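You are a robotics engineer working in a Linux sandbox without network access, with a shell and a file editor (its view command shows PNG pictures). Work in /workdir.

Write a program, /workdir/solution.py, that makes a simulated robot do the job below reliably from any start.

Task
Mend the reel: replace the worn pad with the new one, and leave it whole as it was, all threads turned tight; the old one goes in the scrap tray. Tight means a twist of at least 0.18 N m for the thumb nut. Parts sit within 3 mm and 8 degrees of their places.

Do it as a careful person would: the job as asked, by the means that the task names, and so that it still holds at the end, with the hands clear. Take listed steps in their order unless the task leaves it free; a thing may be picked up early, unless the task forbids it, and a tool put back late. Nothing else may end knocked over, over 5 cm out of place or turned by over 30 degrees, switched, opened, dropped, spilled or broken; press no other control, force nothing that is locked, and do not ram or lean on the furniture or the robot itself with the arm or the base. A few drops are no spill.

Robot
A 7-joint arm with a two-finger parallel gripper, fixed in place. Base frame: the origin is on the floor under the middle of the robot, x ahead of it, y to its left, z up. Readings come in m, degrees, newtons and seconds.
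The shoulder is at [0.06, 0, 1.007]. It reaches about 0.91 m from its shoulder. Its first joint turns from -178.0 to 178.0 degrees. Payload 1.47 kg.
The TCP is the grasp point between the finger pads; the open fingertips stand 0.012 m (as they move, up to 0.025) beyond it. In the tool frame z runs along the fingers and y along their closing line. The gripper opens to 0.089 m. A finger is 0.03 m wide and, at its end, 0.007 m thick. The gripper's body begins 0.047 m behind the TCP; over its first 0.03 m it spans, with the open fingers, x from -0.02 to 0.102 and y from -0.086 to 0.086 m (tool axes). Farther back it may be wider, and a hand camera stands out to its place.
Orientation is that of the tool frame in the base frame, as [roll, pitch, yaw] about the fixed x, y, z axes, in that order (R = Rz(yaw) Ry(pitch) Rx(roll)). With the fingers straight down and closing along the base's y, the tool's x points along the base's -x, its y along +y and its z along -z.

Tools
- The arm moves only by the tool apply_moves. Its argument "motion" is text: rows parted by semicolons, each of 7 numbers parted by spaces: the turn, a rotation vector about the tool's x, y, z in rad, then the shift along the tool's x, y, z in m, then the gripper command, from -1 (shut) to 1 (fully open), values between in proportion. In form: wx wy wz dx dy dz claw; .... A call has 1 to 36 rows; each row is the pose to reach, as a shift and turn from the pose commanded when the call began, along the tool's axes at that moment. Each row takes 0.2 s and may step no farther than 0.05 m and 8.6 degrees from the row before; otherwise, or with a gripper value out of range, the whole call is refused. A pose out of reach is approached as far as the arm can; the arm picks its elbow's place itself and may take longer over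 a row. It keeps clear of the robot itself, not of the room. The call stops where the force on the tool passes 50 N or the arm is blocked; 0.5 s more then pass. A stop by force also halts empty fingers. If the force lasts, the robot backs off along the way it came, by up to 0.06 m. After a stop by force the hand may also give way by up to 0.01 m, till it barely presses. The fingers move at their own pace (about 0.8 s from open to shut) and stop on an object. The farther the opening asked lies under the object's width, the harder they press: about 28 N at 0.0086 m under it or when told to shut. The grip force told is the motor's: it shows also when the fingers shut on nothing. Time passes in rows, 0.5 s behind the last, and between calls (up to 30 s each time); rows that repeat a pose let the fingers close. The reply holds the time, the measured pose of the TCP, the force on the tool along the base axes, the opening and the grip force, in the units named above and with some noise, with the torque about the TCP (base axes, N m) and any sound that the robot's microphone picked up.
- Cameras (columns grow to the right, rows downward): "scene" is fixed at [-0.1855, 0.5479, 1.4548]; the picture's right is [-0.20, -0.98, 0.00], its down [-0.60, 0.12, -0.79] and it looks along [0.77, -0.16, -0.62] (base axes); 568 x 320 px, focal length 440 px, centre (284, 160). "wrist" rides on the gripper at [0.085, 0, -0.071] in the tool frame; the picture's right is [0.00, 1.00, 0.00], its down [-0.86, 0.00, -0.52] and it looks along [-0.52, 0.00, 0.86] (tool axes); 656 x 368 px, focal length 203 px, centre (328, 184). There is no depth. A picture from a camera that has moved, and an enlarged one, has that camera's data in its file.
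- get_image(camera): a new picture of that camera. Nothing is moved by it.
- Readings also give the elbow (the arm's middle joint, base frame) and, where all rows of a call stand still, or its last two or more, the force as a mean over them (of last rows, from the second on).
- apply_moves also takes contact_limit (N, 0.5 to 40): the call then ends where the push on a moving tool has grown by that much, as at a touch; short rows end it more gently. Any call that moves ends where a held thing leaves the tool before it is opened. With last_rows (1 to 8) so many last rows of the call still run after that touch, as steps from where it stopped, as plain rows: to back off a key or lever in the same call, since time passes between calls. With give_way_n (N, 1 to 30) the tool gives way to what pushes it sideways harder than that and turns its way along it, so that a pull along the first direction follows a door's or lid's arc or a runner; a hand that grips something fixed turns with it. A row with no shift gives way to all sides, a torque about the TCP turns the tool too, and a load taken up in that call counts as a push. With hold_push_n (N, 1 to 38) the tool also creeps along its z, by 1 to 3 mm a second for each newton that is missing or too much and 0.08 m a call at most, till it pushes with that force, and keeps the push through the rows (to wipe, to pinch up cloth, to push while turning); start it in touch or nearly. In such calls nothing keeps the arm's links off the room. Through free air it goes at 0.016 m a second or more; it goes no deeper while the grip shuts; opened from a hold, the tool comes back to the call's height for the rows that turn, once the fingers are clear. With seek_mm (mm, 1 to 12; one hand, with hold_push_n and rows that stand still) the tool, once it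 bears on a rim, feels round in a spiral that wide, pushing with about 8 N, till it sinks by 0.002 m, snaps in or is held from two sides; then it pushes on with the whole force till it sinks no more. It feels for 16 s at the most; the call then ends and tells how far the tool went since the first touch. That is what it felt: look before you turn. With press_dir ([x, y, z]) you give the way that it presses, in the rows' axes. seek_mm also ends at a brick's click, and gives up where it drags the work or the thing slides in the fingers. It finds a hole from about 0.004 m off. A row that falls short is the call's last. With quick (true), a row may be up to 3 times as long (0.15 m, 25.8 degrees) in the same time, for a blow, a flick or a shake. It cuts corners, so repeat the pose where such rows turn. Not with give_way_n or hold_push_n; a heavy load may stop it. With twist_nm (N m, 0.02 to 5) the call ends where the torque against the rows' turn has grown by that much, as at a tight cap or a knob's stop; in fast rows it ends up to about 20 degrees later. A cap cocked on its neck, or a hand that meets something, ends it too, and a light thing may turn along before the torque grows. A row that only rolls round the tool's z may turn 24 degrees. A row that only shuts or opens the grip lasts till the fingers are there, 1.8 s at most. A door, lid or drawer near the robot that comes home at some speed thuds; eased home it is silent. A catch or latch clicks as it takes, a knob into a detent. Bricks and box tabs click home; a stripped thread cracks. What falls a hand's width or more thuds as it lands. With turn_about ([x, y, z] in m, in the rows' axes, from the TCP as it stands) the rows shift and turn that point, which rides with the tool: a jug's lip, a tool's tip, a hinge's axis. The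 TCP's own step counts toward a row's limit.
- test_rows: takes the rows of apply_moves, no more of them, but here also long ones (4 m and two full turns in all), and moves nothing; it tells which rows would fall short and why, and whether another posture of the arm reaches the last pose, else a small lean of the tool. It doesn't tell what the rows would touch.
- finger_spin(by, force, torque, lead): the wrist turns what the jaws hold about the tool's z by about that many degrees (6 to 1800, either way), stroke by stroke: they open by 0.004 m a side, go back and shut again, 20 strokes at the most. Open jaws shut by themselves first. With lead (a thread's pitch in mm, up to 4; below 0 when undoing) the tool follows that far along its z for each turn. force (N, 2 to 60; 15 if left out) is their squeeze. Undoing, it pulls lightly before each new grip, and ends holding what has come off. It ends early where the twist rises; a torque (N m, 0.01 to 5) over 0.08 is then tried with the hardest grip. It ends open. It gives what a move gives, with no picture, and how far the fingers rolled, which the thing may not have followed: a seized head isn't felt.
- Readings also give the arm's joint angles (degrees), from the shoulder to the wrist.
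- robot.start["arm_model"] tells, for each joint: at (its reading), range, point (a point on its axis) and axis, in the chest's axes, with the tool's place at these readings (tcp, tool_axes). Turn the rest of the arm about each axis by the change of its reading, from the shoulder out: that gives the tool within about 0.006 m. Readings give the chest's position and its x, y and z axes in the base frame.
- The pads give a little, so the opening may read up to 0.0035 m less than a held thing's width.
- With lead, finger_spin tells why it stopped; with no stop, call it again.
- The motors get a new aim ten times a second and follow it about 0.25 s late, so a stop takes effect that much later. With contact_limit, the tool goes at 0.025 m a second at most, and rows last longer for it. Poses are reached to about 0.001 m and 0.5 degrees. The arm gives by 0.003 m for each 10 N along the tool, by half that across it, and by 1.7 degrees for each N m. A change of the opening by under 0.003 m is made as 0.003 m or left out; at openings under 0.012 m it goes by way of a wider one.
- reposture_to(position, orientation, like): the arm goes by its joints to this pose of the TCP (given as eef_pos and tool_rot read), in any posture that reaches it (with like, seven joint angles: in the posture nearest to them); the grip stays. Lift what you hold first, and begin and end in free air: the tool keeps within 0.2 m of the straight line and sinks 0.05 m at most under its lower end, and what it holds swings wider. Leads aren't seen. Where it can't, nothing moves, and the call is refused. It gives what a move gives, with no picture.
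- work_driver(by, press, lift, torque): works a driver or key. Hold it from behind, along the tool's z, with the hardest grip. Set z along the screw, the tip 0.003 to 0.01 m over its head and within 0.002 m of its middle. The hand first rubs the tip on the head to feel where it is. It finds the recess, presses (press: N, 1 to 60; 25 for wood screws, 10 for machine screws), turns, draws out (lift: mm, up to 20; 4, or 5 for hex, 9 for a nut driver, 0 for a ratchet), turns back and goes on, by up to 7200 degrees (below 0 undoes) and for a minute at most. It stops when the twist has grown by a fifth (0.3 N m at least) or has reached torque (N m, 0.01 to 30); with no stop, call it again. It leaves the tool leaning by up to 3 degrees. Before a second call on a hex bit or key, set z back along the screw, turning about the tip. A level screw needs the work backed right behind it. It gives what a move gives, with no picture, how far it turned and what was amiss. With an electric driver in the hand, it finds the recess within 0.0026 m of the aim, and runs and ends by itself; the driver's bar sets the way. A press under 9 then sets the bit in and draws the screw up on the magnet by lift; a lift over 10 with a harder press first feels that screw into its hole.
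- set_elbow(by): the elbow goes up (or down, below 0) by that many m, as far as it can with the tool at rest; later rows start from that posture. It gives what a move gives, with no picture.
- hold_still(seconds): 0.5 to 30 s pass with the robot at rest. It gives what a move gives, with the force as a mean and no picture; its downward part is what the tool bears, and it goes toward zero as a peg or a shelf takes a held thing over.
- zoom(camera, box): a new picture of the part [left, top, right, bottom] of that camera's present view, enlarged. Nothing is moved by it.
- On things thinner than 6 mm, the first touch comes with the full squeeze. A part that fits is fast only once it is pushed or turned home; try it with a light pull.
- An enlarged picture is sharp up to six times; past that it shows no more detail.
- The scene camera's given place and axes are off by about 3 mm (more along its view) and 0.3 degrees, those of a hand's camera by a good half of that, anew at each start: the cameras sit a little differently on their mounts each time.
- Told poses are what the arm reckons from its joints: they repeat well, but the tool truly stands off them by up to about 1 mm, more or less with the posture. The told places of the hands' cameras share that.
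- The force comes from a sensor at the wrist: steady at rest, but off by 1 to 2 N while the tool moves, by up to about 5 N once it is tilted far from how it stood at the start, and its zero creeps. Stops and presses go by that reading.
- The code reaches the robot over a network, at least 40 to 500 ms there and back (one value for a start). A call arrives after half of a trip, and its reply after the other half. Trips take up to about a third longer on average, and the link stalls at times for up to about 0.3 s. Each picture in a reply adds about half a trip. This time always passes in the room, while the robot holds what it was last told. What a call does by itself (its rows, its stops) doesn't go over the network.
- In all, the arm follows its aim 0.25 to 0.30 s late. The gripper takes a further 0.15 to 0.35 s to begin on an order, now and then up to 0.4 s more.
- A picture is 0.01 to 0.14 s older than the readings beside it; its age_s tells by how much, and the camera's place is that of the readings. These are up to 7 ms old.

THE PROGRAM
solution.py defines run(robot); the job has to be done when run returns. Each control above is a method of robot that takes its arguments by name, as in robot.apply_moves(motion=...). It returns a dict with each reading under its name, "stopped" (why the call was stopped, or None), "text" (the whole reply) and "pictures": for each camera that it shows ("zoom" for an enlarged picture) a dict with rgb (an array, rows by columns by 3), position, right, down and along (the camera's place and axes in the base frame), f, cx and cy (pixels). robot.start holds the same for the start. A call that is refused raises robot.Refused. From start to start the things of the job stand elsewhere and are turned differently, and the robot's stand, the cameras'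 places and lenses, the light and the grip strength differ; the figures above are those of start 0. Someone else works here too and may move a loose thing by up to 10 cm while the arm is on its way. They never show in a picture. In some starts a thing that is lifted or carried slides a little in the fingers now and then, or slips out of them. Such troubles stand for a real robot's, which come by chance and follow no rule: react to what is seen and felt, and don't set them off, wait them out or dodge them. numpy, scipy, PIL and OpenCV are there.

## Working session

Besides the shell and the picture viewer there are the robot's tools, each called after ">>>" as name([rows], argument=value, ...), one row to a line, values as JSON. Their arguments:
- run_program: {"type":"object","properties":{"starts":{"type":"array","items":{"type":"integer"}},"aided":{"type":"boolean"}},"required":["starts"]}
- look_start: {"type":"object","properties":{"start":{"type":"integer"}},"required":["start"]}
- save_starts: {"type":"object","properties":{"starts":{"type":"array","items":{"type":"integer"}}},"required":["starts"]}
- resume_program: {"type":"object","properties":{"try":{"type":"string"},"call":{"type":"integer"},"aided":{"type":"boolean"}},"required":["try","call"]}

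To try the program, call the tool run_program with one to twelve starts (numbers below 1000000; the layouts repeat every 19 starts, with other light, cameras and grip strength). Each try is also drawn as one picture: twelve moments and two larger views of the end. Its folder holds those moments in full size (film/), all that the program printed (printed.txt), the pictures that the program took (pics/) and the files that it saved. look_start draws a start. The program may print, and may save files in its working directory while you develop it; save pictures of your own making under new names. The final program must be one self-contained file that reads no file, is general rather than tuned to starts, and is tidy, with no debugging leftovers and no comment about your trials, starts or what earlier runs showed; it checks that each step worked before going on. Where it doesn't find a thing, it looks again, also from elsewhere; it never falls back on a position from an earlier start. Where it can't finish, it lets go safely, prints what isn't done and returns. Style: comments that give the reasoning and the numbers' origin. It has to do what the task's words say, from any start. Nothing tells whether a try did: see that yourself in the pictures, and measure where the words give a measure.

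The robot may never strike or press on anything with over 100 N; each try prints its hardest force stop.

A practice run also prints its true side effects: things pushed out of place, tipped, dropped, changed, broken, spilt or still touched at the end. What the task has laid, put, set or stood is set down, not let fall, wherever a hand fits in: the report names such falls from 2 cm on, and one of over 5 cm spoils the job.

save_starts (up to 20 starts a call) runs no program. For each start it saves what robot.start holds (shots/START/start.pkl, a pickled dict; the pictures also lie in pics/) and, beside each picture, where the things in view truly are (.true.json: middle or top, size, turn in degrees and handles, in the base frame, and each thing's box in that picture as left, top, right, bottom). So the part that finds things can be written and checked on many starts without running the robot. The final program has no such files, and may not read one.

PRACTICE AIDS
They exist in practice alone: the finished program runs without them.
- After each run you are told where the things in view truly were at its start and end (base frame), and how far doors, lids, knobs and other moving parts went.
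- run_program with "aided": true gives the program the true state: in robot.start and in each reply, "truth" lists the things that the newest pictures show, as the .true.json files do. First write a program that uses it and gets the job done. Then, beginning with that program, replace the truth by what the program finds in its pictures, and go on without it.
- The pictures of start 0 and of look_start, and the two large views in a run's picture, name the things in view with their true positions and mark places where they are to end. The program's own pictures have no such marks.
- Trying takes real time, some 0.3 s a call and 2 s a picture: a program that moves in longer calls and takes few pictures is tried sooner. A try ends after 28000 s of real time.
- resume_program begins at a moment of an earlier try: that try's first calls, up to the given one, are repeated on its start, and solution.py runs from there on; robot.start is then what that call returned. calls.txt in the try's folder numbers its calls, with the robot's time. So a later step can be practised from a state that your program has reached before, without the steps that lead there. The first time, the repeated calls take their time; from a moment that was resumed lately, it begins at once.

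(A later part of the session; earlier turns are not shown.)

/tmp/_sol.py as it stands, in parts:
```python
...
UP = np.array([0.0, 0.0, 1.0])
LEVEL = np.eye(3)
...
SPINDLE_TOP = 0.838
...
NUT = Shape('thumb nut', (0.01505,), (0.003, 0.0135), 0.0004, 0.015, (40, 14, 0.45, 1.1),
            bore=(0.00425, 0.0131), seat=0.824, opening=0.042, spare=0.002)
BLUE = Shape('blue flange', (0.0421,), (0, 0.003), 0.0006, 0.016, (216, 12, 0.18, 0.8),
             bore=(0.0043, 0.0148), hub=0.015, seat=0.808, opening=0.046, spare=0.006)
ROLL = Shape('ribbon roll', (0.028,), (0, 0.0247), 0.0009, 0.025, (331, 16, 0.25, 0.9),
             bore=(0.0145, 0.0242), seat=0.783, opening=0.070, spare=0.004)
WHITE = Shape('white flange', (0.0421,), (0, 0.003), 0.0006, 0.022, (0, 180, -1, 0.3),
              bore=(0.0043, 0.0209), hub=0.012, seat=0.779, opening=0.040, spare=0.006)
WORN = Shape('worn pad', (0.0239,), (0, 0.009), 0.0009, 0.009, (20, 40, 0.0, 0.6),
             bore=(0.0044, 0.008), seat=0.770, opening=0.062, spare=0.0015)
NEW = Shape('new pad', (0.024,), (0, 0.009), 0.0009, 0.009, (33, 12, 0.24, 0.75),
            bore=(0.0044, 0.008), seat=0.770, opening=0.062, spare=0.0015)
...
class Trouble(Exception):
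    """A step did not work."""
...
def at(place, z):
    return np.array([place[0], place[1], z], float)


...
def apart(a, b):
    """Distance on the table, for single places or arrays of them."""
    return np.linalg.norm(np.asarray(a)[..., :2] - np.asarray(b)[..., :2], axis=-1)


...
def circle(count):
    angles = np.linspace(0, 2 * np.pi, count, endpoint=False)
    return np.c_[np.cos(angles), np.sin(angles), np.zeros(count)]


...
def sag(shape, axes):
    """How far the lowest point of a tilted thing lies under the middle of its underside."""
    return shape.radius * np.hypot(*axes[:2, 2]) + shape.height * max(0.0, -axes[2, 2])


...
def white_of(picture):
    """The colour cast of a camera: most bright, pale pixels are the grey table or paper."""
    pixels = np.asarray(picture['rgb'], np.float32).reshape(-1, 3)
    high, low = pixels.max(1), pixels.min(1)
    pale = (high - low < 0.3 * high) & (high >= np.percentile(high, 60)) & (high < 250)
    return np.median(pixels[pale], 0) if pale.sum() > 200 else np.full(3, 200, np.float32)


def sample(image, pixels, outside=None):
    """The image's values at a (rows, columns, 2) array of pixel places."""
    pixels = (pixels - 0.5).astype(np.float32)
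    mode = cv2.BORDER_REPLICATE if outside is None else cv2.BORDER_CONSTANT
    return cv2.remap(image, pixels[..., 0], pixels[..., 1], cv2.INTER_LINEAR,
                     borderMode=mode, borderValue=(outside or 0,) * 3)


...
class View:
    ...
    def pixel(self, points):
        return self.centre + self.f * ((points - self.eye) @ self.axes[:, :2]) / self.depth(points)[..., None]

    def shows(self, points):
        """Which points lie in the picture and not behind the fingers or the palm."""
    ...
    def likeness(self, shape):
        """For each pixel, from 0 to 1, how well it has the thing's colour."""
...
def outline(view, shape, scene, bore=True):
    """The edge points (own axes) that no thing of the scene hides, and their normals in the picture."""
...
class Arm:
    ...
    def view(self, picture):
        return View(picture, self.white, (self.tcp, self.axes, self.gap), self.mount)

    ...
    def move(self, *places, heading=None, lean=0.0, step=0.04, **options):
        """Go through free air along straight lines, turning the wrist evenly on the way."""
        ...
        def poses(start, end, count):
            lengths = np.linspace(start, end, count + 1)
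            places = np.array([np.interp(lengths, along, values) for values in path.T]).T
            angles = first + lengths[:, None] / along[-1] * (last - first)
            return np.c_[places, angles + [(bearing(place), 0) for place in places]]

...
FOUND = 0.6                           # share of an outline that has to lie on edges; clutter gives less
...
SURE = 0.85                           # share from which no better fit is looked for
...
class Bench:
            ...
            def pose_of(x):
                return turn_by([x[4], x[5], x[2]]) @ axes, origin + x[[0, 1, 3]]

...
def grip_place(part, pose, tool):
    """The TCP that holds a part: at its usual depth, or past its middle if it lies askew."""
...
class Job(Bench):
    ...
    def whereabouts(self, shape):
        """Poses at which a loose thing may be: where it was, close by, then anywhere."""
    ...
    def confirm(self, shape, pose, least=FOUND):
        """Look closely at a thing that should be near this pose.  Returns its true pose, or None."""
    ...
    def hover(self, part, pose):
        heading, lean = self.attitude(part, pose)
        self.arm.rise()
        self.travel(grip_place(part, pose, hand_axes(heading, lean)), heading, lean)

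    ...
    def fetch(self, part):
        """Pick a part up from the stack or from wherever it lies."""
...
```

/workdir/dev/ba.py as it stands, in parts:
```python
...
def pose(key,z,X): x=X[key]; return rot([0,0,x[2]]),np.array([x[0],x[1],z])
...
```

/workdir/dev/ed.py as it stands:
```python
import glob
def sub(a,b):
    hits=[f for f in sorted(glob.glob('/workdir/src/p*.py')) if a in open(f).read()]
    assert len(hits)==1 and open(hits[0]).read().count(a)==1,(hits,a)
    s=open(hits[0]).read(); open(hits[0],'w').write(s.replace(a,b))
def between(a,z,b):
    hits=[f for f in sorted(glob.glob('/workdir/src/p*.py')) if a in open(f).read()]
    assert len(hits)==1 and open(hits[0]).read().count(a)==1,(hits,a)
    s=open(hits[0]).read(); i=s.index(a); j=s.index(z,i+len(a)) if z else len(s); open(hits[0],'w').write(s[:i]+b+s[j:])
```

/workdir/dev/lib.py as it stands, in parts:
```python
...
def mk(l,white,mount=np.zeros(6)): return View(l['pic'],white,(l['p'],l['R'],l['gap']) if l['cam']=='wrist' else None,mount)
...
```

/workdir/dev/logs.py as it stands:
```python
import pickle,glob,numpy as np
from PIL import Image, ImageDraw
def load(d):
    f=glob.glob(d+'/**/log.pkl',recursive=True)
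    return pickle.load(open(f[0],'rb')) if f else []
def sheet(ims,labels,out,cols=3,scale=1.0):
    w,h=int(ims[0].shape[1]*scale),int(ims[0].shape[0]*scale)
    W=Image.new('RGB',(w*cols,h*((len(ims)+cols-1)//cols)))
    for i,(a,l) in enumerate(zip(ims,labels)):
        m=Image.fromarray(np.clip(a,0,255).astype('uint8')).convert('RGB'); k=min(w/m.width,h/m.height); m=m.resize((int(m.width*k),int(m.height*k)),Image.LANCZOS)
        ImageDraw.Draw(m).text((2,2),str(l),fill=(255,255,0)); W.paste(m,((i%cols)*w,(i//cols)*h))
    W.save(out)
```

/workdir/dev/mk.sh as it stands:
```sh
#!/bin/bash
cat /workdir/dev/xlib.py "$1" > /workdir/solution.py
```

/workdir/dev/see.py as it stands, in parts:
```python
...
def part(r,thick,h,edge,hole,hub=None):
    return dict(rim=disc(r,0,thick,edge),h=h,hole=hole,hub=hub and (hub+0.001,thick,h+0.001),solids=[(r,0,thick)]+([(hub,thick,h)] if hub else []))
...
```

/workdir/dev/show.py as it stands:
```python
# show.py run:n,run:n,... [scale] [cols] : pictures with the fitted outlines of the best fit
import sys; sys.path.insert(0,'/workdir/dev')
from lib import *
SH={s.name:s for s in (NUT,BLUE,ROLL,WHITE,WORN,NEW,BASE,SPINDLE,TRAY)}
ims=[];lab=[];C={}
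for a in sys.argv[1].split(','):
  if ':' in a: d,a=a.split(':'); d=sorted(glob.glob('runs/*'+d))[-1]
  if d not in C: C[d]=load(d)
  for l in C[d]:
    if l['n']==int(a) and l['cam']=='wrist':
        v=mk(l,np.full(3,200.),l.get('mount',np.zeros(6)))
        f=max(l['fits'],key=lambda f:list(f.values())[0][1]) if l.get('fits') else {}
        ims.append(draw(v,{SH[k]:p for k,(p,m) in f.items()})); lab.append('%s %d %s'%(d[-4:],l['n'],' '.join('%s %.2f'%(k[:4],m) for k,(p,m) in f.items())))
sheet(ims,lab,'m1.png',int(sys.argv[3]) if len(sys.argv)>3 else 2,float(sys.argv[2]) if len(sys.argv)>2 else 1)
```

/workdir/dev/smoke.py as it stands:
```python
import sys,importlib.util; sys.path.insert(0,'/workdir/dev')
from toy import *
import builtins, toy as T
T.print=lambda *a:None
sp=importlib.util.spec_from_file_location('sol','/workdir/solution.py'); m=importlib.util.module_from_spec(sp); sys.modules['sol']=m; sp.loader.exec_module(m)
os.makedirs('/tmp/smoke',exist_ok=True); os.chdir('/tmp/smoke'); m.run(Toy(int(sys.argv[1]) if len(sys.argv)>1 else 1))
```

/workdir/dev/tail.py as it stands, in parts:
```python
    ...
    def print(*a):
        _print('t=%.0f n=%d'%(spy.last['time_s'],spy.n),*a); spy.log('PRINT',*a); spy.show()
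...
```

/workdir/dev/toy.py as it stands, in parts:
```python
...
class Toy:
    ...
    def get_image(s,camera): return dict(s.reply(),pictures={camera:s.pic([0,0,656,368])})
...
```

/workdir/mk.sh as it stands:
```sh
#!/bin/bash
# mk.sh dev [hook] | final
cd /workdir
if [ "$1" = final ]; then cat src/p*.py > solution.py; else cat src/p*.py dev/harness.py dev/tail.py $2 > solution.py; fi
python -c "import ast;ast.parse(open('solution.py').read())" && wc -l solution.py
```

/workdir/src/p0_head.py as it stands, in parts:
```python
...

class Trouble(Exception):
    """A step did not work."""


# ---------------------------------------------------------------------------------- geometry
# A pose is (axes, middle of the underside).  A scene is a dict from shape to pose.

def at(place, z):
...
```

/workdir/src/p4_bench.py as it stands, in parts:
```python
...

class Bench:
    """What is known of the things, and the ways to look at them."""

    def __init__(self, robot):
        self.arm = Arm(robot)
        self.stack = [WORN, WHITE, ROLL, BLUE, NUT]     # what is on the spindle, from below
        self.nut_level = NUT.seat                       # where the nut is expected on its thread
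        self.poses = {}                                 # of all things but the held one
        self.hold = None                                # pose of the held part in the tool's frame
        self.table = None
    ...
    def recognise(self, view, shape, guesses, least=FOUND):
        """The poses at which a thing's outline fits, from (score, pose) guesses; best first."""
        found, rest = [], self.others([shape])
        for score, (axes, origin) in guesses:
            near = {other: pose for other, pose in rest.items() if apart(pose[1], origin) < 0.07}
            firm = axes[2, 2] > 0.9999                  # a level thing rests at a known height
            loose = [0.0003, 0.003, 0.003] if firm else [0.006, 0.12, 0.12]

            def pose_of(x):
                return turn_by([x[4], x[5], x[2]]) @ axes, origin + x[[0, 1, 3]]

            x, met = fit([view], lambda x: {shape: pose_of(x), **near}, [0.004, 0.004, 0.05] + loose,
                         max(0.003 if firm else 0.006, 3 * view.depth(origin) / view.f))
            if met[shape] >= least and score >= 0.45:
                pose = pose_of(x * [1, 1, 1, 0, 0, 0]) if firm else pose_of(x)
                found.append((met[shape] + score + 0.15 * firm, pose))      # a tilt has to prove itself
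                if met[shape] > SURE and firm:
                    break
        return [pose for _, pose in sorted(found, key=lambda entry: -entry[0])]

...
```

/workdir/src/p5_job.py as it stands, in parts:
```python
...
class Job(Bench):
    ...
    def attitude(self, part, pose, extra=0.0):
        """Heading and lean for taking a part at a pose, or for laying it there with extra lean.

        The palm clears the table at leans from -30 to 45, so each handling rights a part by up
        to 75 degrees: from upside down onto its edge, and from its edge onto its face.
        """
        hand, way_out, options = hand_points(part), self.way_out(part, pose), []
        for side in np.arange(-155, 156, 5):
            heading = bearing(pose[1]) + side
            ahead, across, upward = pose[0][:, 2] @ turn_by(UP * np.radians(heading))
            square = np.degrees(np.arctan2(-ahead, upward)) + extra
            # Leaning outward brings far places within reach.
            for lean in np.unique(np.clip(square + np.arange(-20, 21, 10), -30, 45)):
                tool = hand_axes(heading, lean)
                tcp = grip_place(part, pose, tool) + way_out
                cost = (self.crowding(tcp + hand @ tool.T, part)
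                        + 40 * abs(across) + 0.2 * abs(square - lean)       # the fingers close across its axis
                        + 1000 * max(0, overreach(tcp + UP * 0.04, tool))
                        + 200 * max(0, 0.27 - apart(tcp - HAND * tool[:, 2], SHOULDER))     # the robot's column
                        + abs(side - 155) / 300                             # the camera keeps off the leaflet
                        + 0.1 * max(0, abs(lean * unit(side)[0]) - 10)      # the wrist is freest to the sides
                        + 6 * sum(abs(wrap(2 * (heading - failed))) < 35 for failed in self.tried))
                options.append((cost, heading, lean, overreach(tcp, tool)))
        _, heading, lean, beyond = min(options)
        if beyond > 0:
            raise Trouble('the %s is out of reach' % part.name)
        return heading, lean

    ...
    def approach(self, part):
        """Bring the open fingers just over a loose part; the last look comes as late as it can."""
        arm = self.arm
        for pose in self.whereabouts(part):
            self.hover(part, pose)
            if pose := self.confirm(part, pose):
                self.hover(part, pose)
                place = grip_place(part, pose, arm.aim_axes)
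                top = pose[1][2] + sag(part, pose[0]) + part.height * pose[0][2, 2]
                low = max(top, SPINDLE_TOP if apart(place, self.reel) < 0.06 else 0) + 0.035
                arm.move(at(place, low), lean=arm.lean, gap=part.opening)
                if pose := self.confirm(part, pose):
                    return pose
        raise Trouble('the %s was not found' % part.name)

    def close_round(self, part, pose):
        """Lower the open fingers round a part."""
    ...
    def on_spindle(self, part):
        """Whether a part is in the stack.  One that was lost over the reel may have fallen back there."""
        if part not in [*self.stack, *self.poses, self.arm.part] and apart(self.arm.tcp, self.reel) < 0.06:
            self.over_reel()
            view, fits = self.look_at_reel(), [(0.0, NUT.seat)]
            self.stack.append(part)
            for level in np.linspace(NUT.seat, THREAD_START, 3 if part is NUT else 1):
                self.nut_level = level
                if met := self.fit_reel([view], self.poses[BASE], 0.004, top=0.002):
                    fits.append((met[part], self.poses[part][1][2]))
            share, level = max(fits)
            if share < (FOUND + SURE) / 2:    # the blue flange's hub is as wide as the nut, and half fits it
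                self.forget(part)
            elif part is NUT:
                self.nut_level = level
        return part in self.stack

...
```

>>> run_program(starts=[94,63,102,103], aided=true)

```text
start 94: the program ran to its end; ended at 799 s after 372 calls; force stops 0; side effects: none; picture: runs/023_start94/film.png
truly, at the start (base frame, m): reel base middle [0.424, 0.418, 0.789], turned 1.0 degrees; new pad middle [0.487, 0.238, 0.744], turned 176.0 degrees; white reel flange middle [0.424, 0.418, 0.79], turned 1.0 degrees; satin ribbon roll middle [0.424, 0.418, 0.795], turned 1.0 degrees; blue reel flange middle [0.424, 0.418, 0.816], turned 1.0 degrees; thumb nut middle [0.424, 0.418, 0.831], turned 1.0 degrees; scrap tray top [0.606, 0.337, 0.744], turned -48.0 degrees; green serger cone middle [0.071, 0.665, 0.787], turned -135.0 degrees; thread mast middle [0.191, 0.785, 0.835], turned -135.0 degrees; cone holder middle [-0.028, 0.721, 0.76], turned -135.0 degrees
truly, at the end (base frame, m): reel base middle [0.424, 0.418, 0.789], turned 0.0 degrees; white reel flange middle [0.424, 0.418, 0.79], turned 1.0 degrees; satin ribbon roll middle [0.425, 0.419, 0.795], turned 5.0 degrees; blue reel flange middle [0.424, 0.419, 0.816], turned -86.0 degrees; thumb nut middle [0.424, 0.418, 0.831], turned -135.0 degrees; worn pad middle [0.605, 0.338, 0.748], turned -10.0 degrees; scrap tray top [0.606, 0.337, 0.744], turned -48.0 degrees; scrap tray middle [0.606, 0.337, 0.75], turned -48.0 degrees; leaflet middle [0.639, 0.593, 0.873], turned -35.0 degrees; thread mast middle [0.191, 0.785, 0.835], turned -135.0 degrees
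plan {('worn pad', False): 0.03, ('blue flange', True): 0.015, ('thumb nut', False): 0.015}
DROP ('thumb nut', False) 0.015 from the reel
t=122 n=50 Trying again: the thumb nut slipped out of the fingers.
DROP ('worn pad', False) 0.030 from the reel
t=287 n=131 Trying again: the worn pad slipped out of the fingers.
t=301 n=140 Trying again: the worn pad is out of reach.
t=369 n=165 Trying again: the worn pad sat badly in the fingers.
DROP ('blue flange', True) 0.018 from the reel
t=557 n=268 Trying again: the blue flange slipped out of the fingers.
t=664 n=317 Trying again: the thumb nut sat badly in the fingers.
t=794 n=370 Done: the reel is whole with the new pad, the nut is tight and the worn pad is in the tray.
real min 53

start 63: the program ran to its end; ended at 391 s after 232 calls; force stops 0; side effects: none; picture: runs/023_start63/film.png
truly, at the start (base frame, m): reel base middle [0.421, 0.413, 0.789], turned -45.0 degrees; new pad middle [0.551, 0.174, 0.744], turned 72.0 degrees; white reel flange middle [0.421, 0.413, 0.79], turned -45.0 degrees; satin ribbon roll middle [0.421, 0.413, 0.795], turned -45.0 degrees; blue reel flange middle [0.421, 0.413, 0.816], turned -45.0 degrees; thumb nut middle [0.421, 0.413, 0.831], turned -45.0 degrees; scrap tray top [0.608, 0.304, 0.744], turned -44.0 degrees; flower center middle [0.633, 0.039, 0.748], turned -135.0 degrees; leaf pair middle [0.689, 0.089, 0.744], turned -70.0 degrees; scrap tray middle [0.608, 0.304, 0.75], turned -44.0 degrees; leaf pair middle [0.686, -0.021, 0.744], turned -35.0 degrees
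truly, at the end (base frame, m): reel base middle [0.421, 0.413, 0.789], turned -45.0 degrees; new pad middle [0.421, 0.414, 0.774], turned 96.0 degrees; white reel flange middle [0.276, 0.297, 0.751], turned -17.0 degrees; satin ribbon roll middle [0.203, 0.494, 0.752], turned -21.0 degrees; blue reel flange middle [0.301, 0.512, 0.748], turned -29.0 degrees; thumb nut middle [0.437, 0.243, 0.747], turned -15.0 degrees; worn pad middle [0.608, 0.305, 0.748], turned -75.0 degrees; scrap tray top [0.608, 0.304, 0.744], turned -44.0 degrees; scrap tray middle [0.608, 0.304, 0.75], turned -44.0 degrees; leaflet middle [0.638, 0.623, 0.873], turned -40.0 degrees
plan {('white flange', False): 0.08, ('white flange', True): 0.015, ('worn pad', False): 0.0}
DROP ('white flange', False) 0.080 from the reel
t=163 n=94 Trying again: the white flange slipped out of the fingers.
DROP ('worn pad', False) 0.001 from the reel
t=217 n=124 Trying again: the worn pad slipped out of the fingers.
DROP ('white flange', True) 0.018 from the reel
t=285 n=174 Trying again: the white flange slipped out of the fingers.
t=290 n=180 Trying again: the white flange is out of reach.
t=299 n=185 Trying again: the white flange is out of reach.
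t=309 n=190 Trying again: the white flange is out of reach.
t=318 n=195 Trying again: the white flange is out of reach.
t=328 n=200 Trying again: the white flange is out of reach.
t=337 n=205 Trying again: the white flange is out of reach.
t=347 n=210 Trying again: the white flange is out of reach.
t=356 n=215 Trying again: the white flange is out of reach.
t=365 n=220 Trying again: the white flange is out of reach.
t=373 n=225 Trying again: the white flange is out of reach.
t=383 n=230 Trying again: the white flange is out of reach.
t=383 n=230 Stopped, as twelve attempts failed.  Not done: put on the white flange; put on the ribbon roll; put on the blue flange; screw the thumb nut on tight.
real min 23

start 102: the program ran to its end; ended at 488 s after 243 calls; force stops 0; side effects: reel nut on the floor; picture: runs/023_start102/film.png
truly, at the start (base frame, m): reel base middle [0.174, 0.567, 0.789], turned -15.0 degrees; new pad middle [0.382, 0.456, 0.744], turned -85.0 degrees; white reel flange middle [0.174, 0.567, 0.79], turned -15.0 degrees; satin ribbon roll middle [0.174, 0.567, 0.795], turned -15.0 degrees; blue reel flange middle [0.174, 0.567, 0.816], turned -15.0 degrees; thumb nut middle [0.174, 0.567, 0.831], turned -15.0 degrees; scrap tray top [0.439, 0.286, 0.744], turned -65.0 degrees; scrap tray middle [0.439, 0.286, 0.75], turned -65.0 degrees; leaf pair middle [0.513, 0.124, 0.744], turned -70.0 degrees; flower center middle [0.456, 0.074, 0.748], turned -135.0 degrees; pink blossom middle [0.587, 0.191, 0.744], turned -135.0 degrees; leaf pair middle [0.509, 0.014, 0.744], turned -35.0 degrees; flower center middle [0.576, 0.053, 0.748], turned -135.0 degrees; purple blossom middle [0.64, 0.117, 0.744], turned -118.0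 degrees
truly, at the end (base frame, m): reel base middle [0.174, 0.567, 0.789], turned -15.0 degrees; new pad middle [0.382, 0.456, 0.744], turned -85.0 degrees; white reel flange middle [0.174, 0.567, 0.79], turned -14.0 degrees; satin ribbon roll middle [0.174, 0.567, 0.795], turned -14.0 degrees; blue reel flange middle [0.174, 0.567, 0.816], turned -14.0 degrees; scrap tray top [0.439, 0.286, 0.744], turned -65.0 degrees; scrap tray middle [0.439, 0.286, 0.75], turned -65.0 degrees
plan {('white flange', False): 0.11, ('white flange', True): 0.06, ('thumb nut', False): 0.03}
DROP ('thumb nut', False) 0.030 from the reel
t=94 n=51 Trying again: the thumb nut slipped out of the fingers.
t=104 n=61 Trying again: the thumb nut is out of reach.
t=180 n=96 Trying again: the thumb nut was not found.
t=222 n=118 Trying again: the thumb nut was not found.
t=291 n=147 Trying again: the thumb nut is out of reach.
t=329 n=165 Trying again: the thumb nut is out of reach.
t=396 n=194 Trying again: the thumb nut is out of reach.
t=425 n=207 Trying again: the thumb nut is out of reach.
t=470 n=226 Trying again: the thumb nut is out of reach.
t=476 n=232 Trying again: the thumb nut is out of reach.
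t=483 n=238 Trying again: the thumb nut is out of reach.
t=486 n=242 Trying again: the thumb nut is out of reach.
t=486 n=242 Stopped, as twelve attempts failed.  Not done: take off the thumb nut; take off the blue flange; take off the ribbon roll; take off the white flange; lay the worn pad in the scrap tray; put on the new pad; put on the white flange; put on the ribbon roll; put on the blue flange; screw the thumb nut on tight.
real min 23

start 103: the program ran to its end; ended at 327 s after 172 calls; force stops 0; side effects: none; picture: runs/023_start103/film.png
truly, at the start (base frame, m): reel base middle [0.342, 0.54, 0.789], turned -27.0 degrees; new pad middle [0.408, 0.364, 0.744], turned -92.0 degrees; white reel flange middle [0.342, 0.54, 0.79], turned -27.0 degrees; satin ribbon roll middle [0.342, 0.54, 0.795], turned -27.0 degrees; blue reel flange middle [0.342, 0.54, 0.816], turned -27.0 degrees; thumb nut middle [0.342, 0.54, 0.831], turned -27.0 degrees; scrap tray top [0.552, 0.29, 0.744], turned -35.0 degrees; flower center middle [0.597, 0.074, 0.748], turned -135.0 degrees; scrap tray middle [0.552, 0.29, 0.75], turned -35.0 degrees; leaf pair middle [0.654, 0.124, 0.744], turned -70.0 degrees; leaf pair middle [0.651, 0.014, 0.744], turned -35.0 degrees
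truly, at the end (base frame, m): reel base middle [0.343, 0.539, 0.789], turned -27.0 degrees; new pad middle [0.408, 0.364, 0.744], turned -92.0 degrees; white reel flange middle [0.315, 0.451, 0.76], turned -58.0 degrees; satin ribbon roll middle [0.217, 0.459, 0.752], turned -21.0 degrees; blue reel flange middle [0.18, 0.557, 0.748], turned -14.0 degrees; thumb nut middle [0.288, 0.405, 0.747], turned 14.0 degrees; worn pad middle [0.343, 0.54, 0.774], turned -35.0 degrees; scrap tray top [0.552, 0.29, 0.744], turned -35.0 degrees; leaflet middle [0.55, 0.664, 0.873], turned -38.0 degrees; thread mast middle [0.155, 0.82, 0.835], turned -135.0 degrees; scrap tray middle [0.552, 0.29, 0.75], turned -35.0 degrees; green serger cone middle [0.035, 0.7, 0.787], turned -135.0 degrees; mast block middle [0.155, 0.82, 0.76], turned -45.0 degrees
plan {('blue flange', True): 0.0, ('white flange', False): 0.06, ('thumb nut', True): 0.015}
DROP ('white flange', False) 0.060 from the reel
t=185 n=91 Trying again: the white flange slipped out of the fingers.
t=198 n=99 Trying again: the fingers did not get hold of the white flange.
t=211 n=106 Trying again: the fingers did not get hold of the white flange.
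t=224 n=113 Trying again: the fingers did not get hold of the white flange.
t=236 n=120 Trying again: the fingers did not get hold of the white flange.
t=248 n=127 Trying again: the fingers did not get hold of the white flange.
t=261 n=134 Trying again: the fingers did not get hold of the white flange.
t=273 n=141 Trying again: the fingers did not get hold of the white flange.
t=286 n=148 Trying again: the fingers did not get hold of the white flange.
t=298 n=155 Trying again: the fingers did not get hold of the white flange.
t=311 n=162 Trying again: the fingers did not get hold of the white flange.
t=323 n=169 Trying again: the fingers did not get hold of the white flange.
t=323 n=169 Stopped, as twelve attempts failed.  Not done: take off the white flange; lay the worn pad in the scrap tray; put on the new pad; put on the white flange; put on the ribbon roll; put on the blue flange; screw the thumb nut on tight.
real min 19
```

```bash
cd /workdir && seg(){ awk -v a=$2 -v b=$3 '$1 ~ /^[0-9]+$/ {p=($1>=a && $1<=b)} p' runs/$1/log.txt | grep -v -E '^    (reel base|satin|blue|worn|new|scrap|reel_|thumb)|zoom' | sed -E 's/ T \[[^]]*\]//; s/J \[[^]]*\] *//; s/\[[0-9]+s\] //; s/fetch>approach>//; s/whereabouts>//' | cut -c1-${4:-150}; }; seg 023_start63 174 180 | awk '!/fit/ || /white 0.[6-9]|white 1/'; echo =====; seg 023_start103 91 99 | awk '!/fit/ || /white 0.[6-9]|white 1/'; python dev/show.py 023_start63:177,180,023_start103:94,96 0.8 2
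```

```text
174 mv1  t 285.0 [0.4128, 0.3971, 0.8827] [179.9, -0.5, -154.4] F [0.1, -0.2, -0.3] gap 0.0 22.6 
PRINT Trying again: the white flange slipped out of the fingers.
    white reel flange [0.276, 0.297, 0.751] -17.0 0 [0.74, 0.762] 174
175 mv1  t 286.4 [0.4129, 0.397, 0.8827] [179.9, -0.5, -154.4] F [-0.1, -0.2, -0.5] gap 0.0418 0.1 
176 mv1  t 287.3 [0.4126, 0.397, 0.8859] [179.9, -0.4, -154.4] F [0.2, 0.2, -0.1] gap 0.0418 0.1 
177 mv1  t 288.1 [0.4213, 0.4133, 0.8852] [-179.8, -0.1, -153.5] F [0.2, 0.2, -0.4] gap 0.0418 0.1 
179 mv1  t 289.9 [0.4218, 0.4124, 0.9142] [179.8, 0.1, -153.5] F [-0.1, -0.1, -0.1] gap 0.0418 0.2 
180 get_image 
      fit build>candidates>recognise white 0.92 | white flange [0.5715, 0.5294, 0.7647] tilt 35.5 
PRINT Trying again: the white flange is out of reach.
    white reel flange [0.276, 0.297, 0.751] -17.0 0 [0.74, 0.762] 180
=====
91 mv1  t 185.2 [0.3377, 0.4807, 0.884] [180.0, -0.1, -143.2] F [0.4, -0.3, -0.5] gap 0.0 19.7 
PRINT Trying again: the white flange slipped out of the fingers.
    white reel flange [0.315, 0.452, 0.76] -57.0 12 [0.737, 0.782] 91
92 mv1  t 186.9 [0.3377, 0.4807, 0.884] [180.0, -0.1, -143.2] F [0.2, -0.2, -0.7] gap 0.0416 0.1 
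93 mv4  t 188.7 [0.3426, 0.54, 0.8846] [-179.9, -0.2, -140.1] F [0.5, -0.2, -0.5] gap 0.0416 0.0 
      fit fetch>on_spindle>fit_reel reel 0.81 spindle 0.80 white 0.83 | white flange [0.3427, 0.5403, 0.7803] tilt 0.0 reel [0.3426, 0.5402] yaw 153.1
95 mv2  t 190.5 [0.3425, 0.5398, 0.8847] [180.0, -0.2, -140.2] F [0.5, -0.5, -0.5] gap 0.0416 0.0 
      fit fetch>check_top>see_reel>fit_reel reel 0.81 spindle 0.82 white 0.81 | white flange [0.3427, 0.5401, 0.7804] tilt 0.0 reel [0.3426, 0.5401] y
97 mv1  t 192.1 [0.3425, 0.5398, 0.8847] [180.0, -0.2, -140.2] F [0.5, -0.3, -0.4] gap 0.0416 0.1 
98 mv19 {'contact_limit': 4} t 196.8 [0.3424, 0.5405, 0.8113] [-179.9, -0.2, -140.1] F [0.3, -0.1, -0.2] gap 0.0416 0.1 
99 mv1  t 198.5 [0.3424, 0.5405, 0.8115] [180.0, -0.2, -140.2] F [0.3, 0.0, -0.4] gap 0.008 27.9 
PRINT Trying again: the fingers did not get hold of the white flange.
    white reel flange [0.315, 0.452, 0.76] -57.0 12 [0.737, 0.782] 99
```

View /workdir/m1.png

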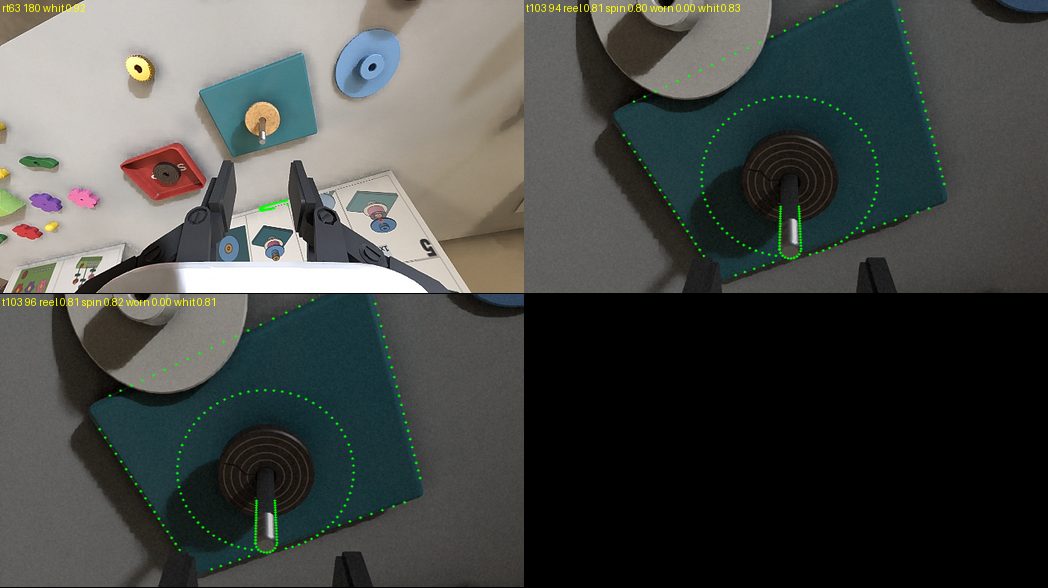

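```bash
cd /workdir && cat dev/lib.py | head -30; cat > dev/colour.py <<'EOF'
import sys; sys.path.insert(0,'/workdir/dev')
from lib import *
import collections
TN={'thumb nut':'thumb nut','blue flange':'blue reel flange','ribbon roll':'satin ribbon roll','white flange':'white reel flange','worn pad':'worn pad','new pad':'new pad'}
SH={s.name:s for s in (NUT,BLUE,ROLL,WHITE,WORN,NEW)}
def share(view,shape,pose):
    points=pose[1]+UP*shape.band[1]+circle(36)*(shape.radius-0.004)
    return float((sample(view.likeness(shape),view.pixel(points)[None])[0]*view.shows(points)).sum()/max(view.shows(points).sum(),1))
R=collections.defaultdict(list)
for d in sorted(glob.glob('runs/01[678]_*')+glob.glob('runs/02[23]_*')):
    try: L=load(d)
    except Exception: continue
    white=white_of([l for l in L if l['cam']=='wrist'][1]['pic'])
    for l in L:
        if l['cam']=='wrist' and l.get('fits') and ('check_top' in l['tag'] or 'on_spindle' in l['tag']):
            f=l['fits'][-1]; names=[k for k in f if k in SH]
            if not names: continue
            s=SH[names[-1]]; pose,m=f[s.name]
            t=l['truth'].get(TN[s.name])
            there=t is not None and apart(t['centre'],pose[1])<0.004 and abs(t['foot_top_z'][0]-pose[1][2])<0.005
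            v=mk(l,white,l['mount'])
            R[s.name,bool(there)].append((round(share(v,s,pose),2),round(m,2),d[5:],l['n']))
for k in sorted(R):
    r=sorted(R[k]); print(k,len(r),r[:3] if k[1] else r[::-1][:4])
EOF
timeout 560 python dev/colour.py
```

```text
import sys,glob,time,re; sys.path.insert(0,'/workdir/dev')
from logs import *
import os
_src=''.join(open(f).read() for f in sorted(glob.glob('/workdir/src/p*.py')))
open('/tmp/_sol.py','w').write(_src); sys.path.insert(0,'/tmp')
from _sol import *
TRUE={NUT:'thumb nut',BLUE:'blue reel flange',ROLL:'satin ribbon roll',WHITE:'white reel flange',NEW:'new pad',WORN:'worn pad',BASE:'reel base',TRAY:'scrap tray'}
KEY=dict(nut=NUT,blue=BLUE,roll=ROLL,white=WHITE,new=NEW,worn=WORN)
def mk(l,white,mount=np.zeros(6)): return View(l['pic'],white,(l['p'],l['R'],l['gap']) if l['cam']=='wrist' else None,mount)
def draw(v,scene,k=1):
    im=cv2.resize(v.rgb.astype('uint8'),None,fx=k,fy=k,interpolation=cv2.INTER_CUBIC)
    for s,(R,t) in scene.items():
        P,n=outline(v,s,scene); W=P@R.T+t
        for a in v.pixel(W)[v.shows(W)]: cv2.circle(im,tuple((a*k*16-8).astype(int)),16,(0,255,0),-1,cv2.LINE_AA,4)
    return im
def reel_scene(pose,stack,x):
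    axes=turn_by(UP*x[2])@pose[0]; foot=pose[1]+at(x,0)
    scene={BASE:(axes,foot),SPINDLE:(axes,foot)}
    for i,p in enumerate(stack): scene[p]=(LEVEL,at(foot[:2]+x[3+2*i:5+2*i],p.seat))
    return scene
def play(stack): return [v for p in stack for v in [0.001 if p is ROLL else 0.0001 if p is NUT else 0.0003]*2]
('blue flange', False) 3 [(1.0, np.float64(0.95), '018_start58', 241), (0.0, np.float64(0.33), '023_start94', 271), (0.0, np.float64(0.16), '022_start69', 66)]
('blue flange', True) 70 [(1.0, np.float64(0.95), '022_start97', 229), (1.0, np.float64(0.96), '022_start97', 59), (1.0, np.float64(0.97), '016_start70', 212)]
('new pad', False) 5 [(0.95, np.float64(0.99), '018_start57', 178), (0.94, np.float64(1.0), '018_start60', 162), (0.92, np.float64(0.99), '018_start58', 182), (0.92, np.float64(0.96), '022_start97', 159)]
('new pad', True) 31 [(0.92, np.float64(1.0), '016_start90', 140), (0.93, np.float64(1.0), '022_start69', 205), (0.94, np.float64(0.97), '022_start57', 189)]
('ribbon roll', False) 3 [(0.96, np.float64(0.98), '018_start58', 220), (0.0, np.float64(0.11), '022_start66', 82), (0.0, np.float64(0.09), '022_start85', 82)]
('ribbon roll', True) 69 [(0.94, np.float64(0.96), '022_start68', 68), (0.94, np.float64(0.97), '018_start66', 84), (0.94, np.float64(0.97), '018_start68', 69)]
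('thumb nut', False) 36 [(1.0, np.float64(0.99), '018_start58', 258), (1.0, np.float64(0.98), '018_start58', 288), (1.0, np.float64(0.98), '018_start58', 271), (1.0, np.float64(0.98), '018_start58', 266)]
('thumb nut', True) 555 [(0.0, np.float64(0.84), '018_start89', 285), (0.0, np.float64(0.88), '022_start68', 296), (0.0, np.float64(0.98), '018_start108', 356)]
('white flange', False) 28 [(0.99, np.float64(1.0), '018_start58', 199), (0.33, np.float64(0.16), '022_start95', 117), (0.19, np.float64(0.07), '022_start63', 168), (0.1, np.float64(0.09), '022_start98', 169)]
('white flange', True) 69 [(0.98, np.float64(1.0), '016_start79', 164), (0.98, np.float64(1.0), '018_start57', 126), (0.98, np.float64(1.0), '022_start57', 228)]
('worn pad', False) 6 [(0.92, np.float64(1.0), '018_start60', 130), (0.92, np.float64(0.97), '022_start97', 121), (0.92, np.float64(0.96), '018_start57', 141), (0.31, np.float64(0.36), '022_start66', 162)]
('worn pad', True) 34 [(0.91, np.float64(0.96), '022_start99', 119), (0.91, np.float64(0.97), '016_start107', 99), (0.91, np.float64(0.97), '023_start94', 123)]
```

```bash
cd /workdir && cat > /tmp/e.py <<'EOF'
import sys; sys.path.insert(0,'/workdir/dev')
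from ed import *
sub('''class Bench:
''','''def shows_colour(view, shape, pose):
    """Whether a level thing's upper face has its colour; grain on the dark plate can pass for an outline."""
    points = pose[1] + UP * shape.band[1] + circle(36) * (shape.radius - 0.004)
    return shape is NUT or sample(view.likeness(shape), view.pixel(points)[None]).mean() > 0.5      # brass glares


class Bench:
''')
sub('''            if share < (FOUND + SURE) / 2:    # the blue flange's hub is as wide as the nut, and half fits it
''','''            # The blue flange's hub is as wide as the nut, and half fits it.
            if share < (FOUND + SURE) / 2 or not shows_colour(view, part, self.poses[part]):
''')
sub('''            if met[shape] >= least and score >= 0.45:
                pose = pose_of(x * [1, 1, 1, 0, 0, 0]) if firm else pose_of(x)
''','''            pose = pose_of(x * [1, 1, 1, 0, 0, 0]) if firm else pose_of(x)
            edge_on = shape.hub and pose[0][:, 2] @ (view.eye - origin) < 0.2 * np.linalg.norm(view.eye - origin)
            if met[shape] >= least and score >= 0.45 and not edge_on:       # so seen, a flange fits any line
''')
sub('''class Trouble(Exception):
    """A step did not work."""
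''','''class Trouble(Exception):
    """A step did not work."""


class Beyond(Trouble):
    """A place is out of reach."""
''')
sub("raise Trouble('the %s is out of reach' % part.name)","raise Beyond('the %s is out of reach' % part.name)")
between('''        for pose in self.whereabouts(part):
            self.hover(part, pose)''',"        raise Trouble('the %s was not found' % part.name)",'''        for pose in self.whereabouts(part):
            with suppress(Beyond):
                self.hover(part, pose)
                if pose := self.confirm(part, pose):
                    self.hover(part, pose)
                    place = grip_place(part, pose, arm.aim_axes)
                    top = pose[1][2] + sag(part, pose[0]) + part.height * pose[0][2, 2]
                    low = max(top, SPINDLE_TOP if apart(place, self.reel) < 0.06 else 0) + 0.035
                    arm.move(at(place, low), lean=arm.lean, gap=part.opening)
                    if pose := self.confirm(part, pose):
                        return pose
''')
sub("raise Trouble('the %s was not found' % part.name)\n\n    def close_round","raise Trouble('the %s was not found within reach' % part.name)\n\n    def close_round")
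EOF
python /tmp/e.py && cat src/p*.py | awk 'length>120' ; ./mk.sh dev dev/hook_drop.py && timeout 500 python dev/smoke.py 2>&1 | tail -3; seg(){ awk -v a=$2 -v b=$3 '$1 ~ /^[0-9]+$/ {p=($1>=a && $1<=b)} p' runs/$1/log.txt | grep -v -E '^    (reel base|satin|blue|white|new|scrap|reel_)|zoom' | sed -E 's/ T \[[^]]*\]//; s/J \[[^]]*\] *//; s/\[[0-9]+s\] //; s/fetch>approach>//; s/whereabouts>//' | cut -c1-${4:-130}; }; seg 023_start94 50 50 | tail -3; seg 023_start94 140 140 | tail -4; seg 023_start102 51 61 | grep -E 'PRINT|^    thumb|thumb (0.[7-9]|1.0)'
```

```text
1520 solution.py
t=283 n=207 Trying again: the ribbon roll slipped out of the fingers.
t=436 n=305 Done: the reel is whole with the new pad, the nut is tight and the worn pad is in the tray.
real min 2
50 mv1  t 121.6 [0.4113, 0.425, 0.8793] [180.0, 0.0, -152.2] F [0.0, -0.1, -0.2] gap 0.0 20.8 
PRINT Trying again: the thumb nut slipped out of the fingers.
    thumb nut [0.411, 0.425, 0.859] 50.0 0 [0.852, 0.867] 48
      fit candidates>recognise worn 0.52 reel 1.00 spindle 0.71 | reel [0.4241, 0.4177, 0.74] tilt 0.0 reel [0.4241, 0.4177] yaw 0
PRINT Trying again: the worn pad is out of reach.
    thumb nut [0.247, 0.508, 0.754] 79.0 90 [0.734, 0.773] 140
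    worn pad [0.456, 0.403, 0.768] -2.0 22 [0.753, 0.783] 140
PRINT Trying again: the thumb nut slipped out of the fingers.
    thumb nut [-0.284, 0.286, 0.015] 159.0 66 [-0.006, 0.035] 51
PRINT Trying again: the thumb nut is out of reach.
    thumb nut [-0.272, 0.299, 0.007] -145.0 0 [0.0, 0.015] 61
```

```bash
cd /workdir && cat > dev/hook_under.py <<'EOF'
def HOOK(job,spy):
    job.stack.remove(NUT)
    real=job.calibrate; fetch=job.fetch
    def cal(): job.poses[NUT]=(LEVEL,at(job.reel,NUT.seat)); real(); del job.poses[NUT]
    def f(part):
        if part is BLUE: print('nut parked'); raise KeyError('stop')
        fetch(part)
    job.calibrate=cal; job.fetch=f
    job.arm.robot.start.setdefault('pictures',{})
    for cam in ('wrist','scene'): pass
_run0=run
def run(robot):
    robot.start['pictures']={c:robot.get_image(camera=c)['pictures'][c] for c in ('wrist','scene')}
    _run0(robot)
EOF
./mk.sh dev dev/hook_under.py
```

```text
1504 solution.py
```

>>> resume_program(try="022_start94", call=52, aided=true)

```text
start 94: the program ran to its end; ended at 206 s after 45 calls; force stops 0; side effects: none; picture: runs/024_start94/film.png
truly, at the start (base frame, m): reel base middle [0.424, 0.418, 0.789], turned 1.0 degrees; new pad middle [0.487, 0.238, 0.744], turned 176.0 degrees; white reel flange middle [0.424, 0.418, 0.79], turned 1.0 degrees; satin ribbon roll middle [0.424, 0.418, 0.795], turned 1.0 degrees; blue reel flange middle [0.424, 0.418, 0.816], turned 1.0 degrees; thumb nut middle [0.424, 0.418, 0.831], turned 1.0 degrees; scrap tray top [0.606, 0.337, 0.744], turned -48.0 degrees; green serger cone middle [0.071, 0.665, 0.787], turned -135.0 degrees; thread mast middle [0.191, 0.785, 0.835], turned -135.0 degrees; cone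 holder middle [-0.028, 0.721, 0.76], turned -135.0 degrees
truly, at the end (base frame, m): reel base middle [0.424, 0.418, 0.789], turned 1.0 degrees; new pad middle [0.487, 0.238, 0.744], turned 176.0 degrees; white reel flange middle [0.424, 0.418, 0.79], turned 0.0 degrees; satin ribbon roll middle [0.424, 0.418, 0.795], turned 1.0 degrees; blue reel flange middle [0.424, 0.418, 0.816], turned 1.0 degrees; thumb nut middle [0.294, 0.345, 0.747], turned 106.0 degrees; scrap tray top [0.606, 0.337, 0.744], turned -48.0 degrees; scrap tray middle [0.606, 0.337, 0.75], turned -48.0 degrees; green serger cone middle [0.071, 0.665, 0.787], turned -135.0 degrees; leaflet middle [0.639, 0.593, 0.873], turned -35.0 degrees
t=202 n=41 nut parked
EXC KeyError('stop') ['run:1426', 'persist:1392', 'shift:1367', 'f:1496']
real min 6
```

```bash
cd /workdir && rm -rf src_v3 && cp -r src src_v3 && ./mk.sh final && python -m pyflakes solution.py 2>/dev/null; grep -n -i -E 'truth|open\(|pickle|trial|start [0-9]|debug' solution.py; timeout 500 python dev/smoke.py 2>&1 | tail -3; md5sum solution.py
```

```text
1432 solution.py
Done: the reel is whole with the new pad, the nut is tight and the worn pad is in the tray.
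79679cab3d204413b669d35e34c91e48  solution.py
```

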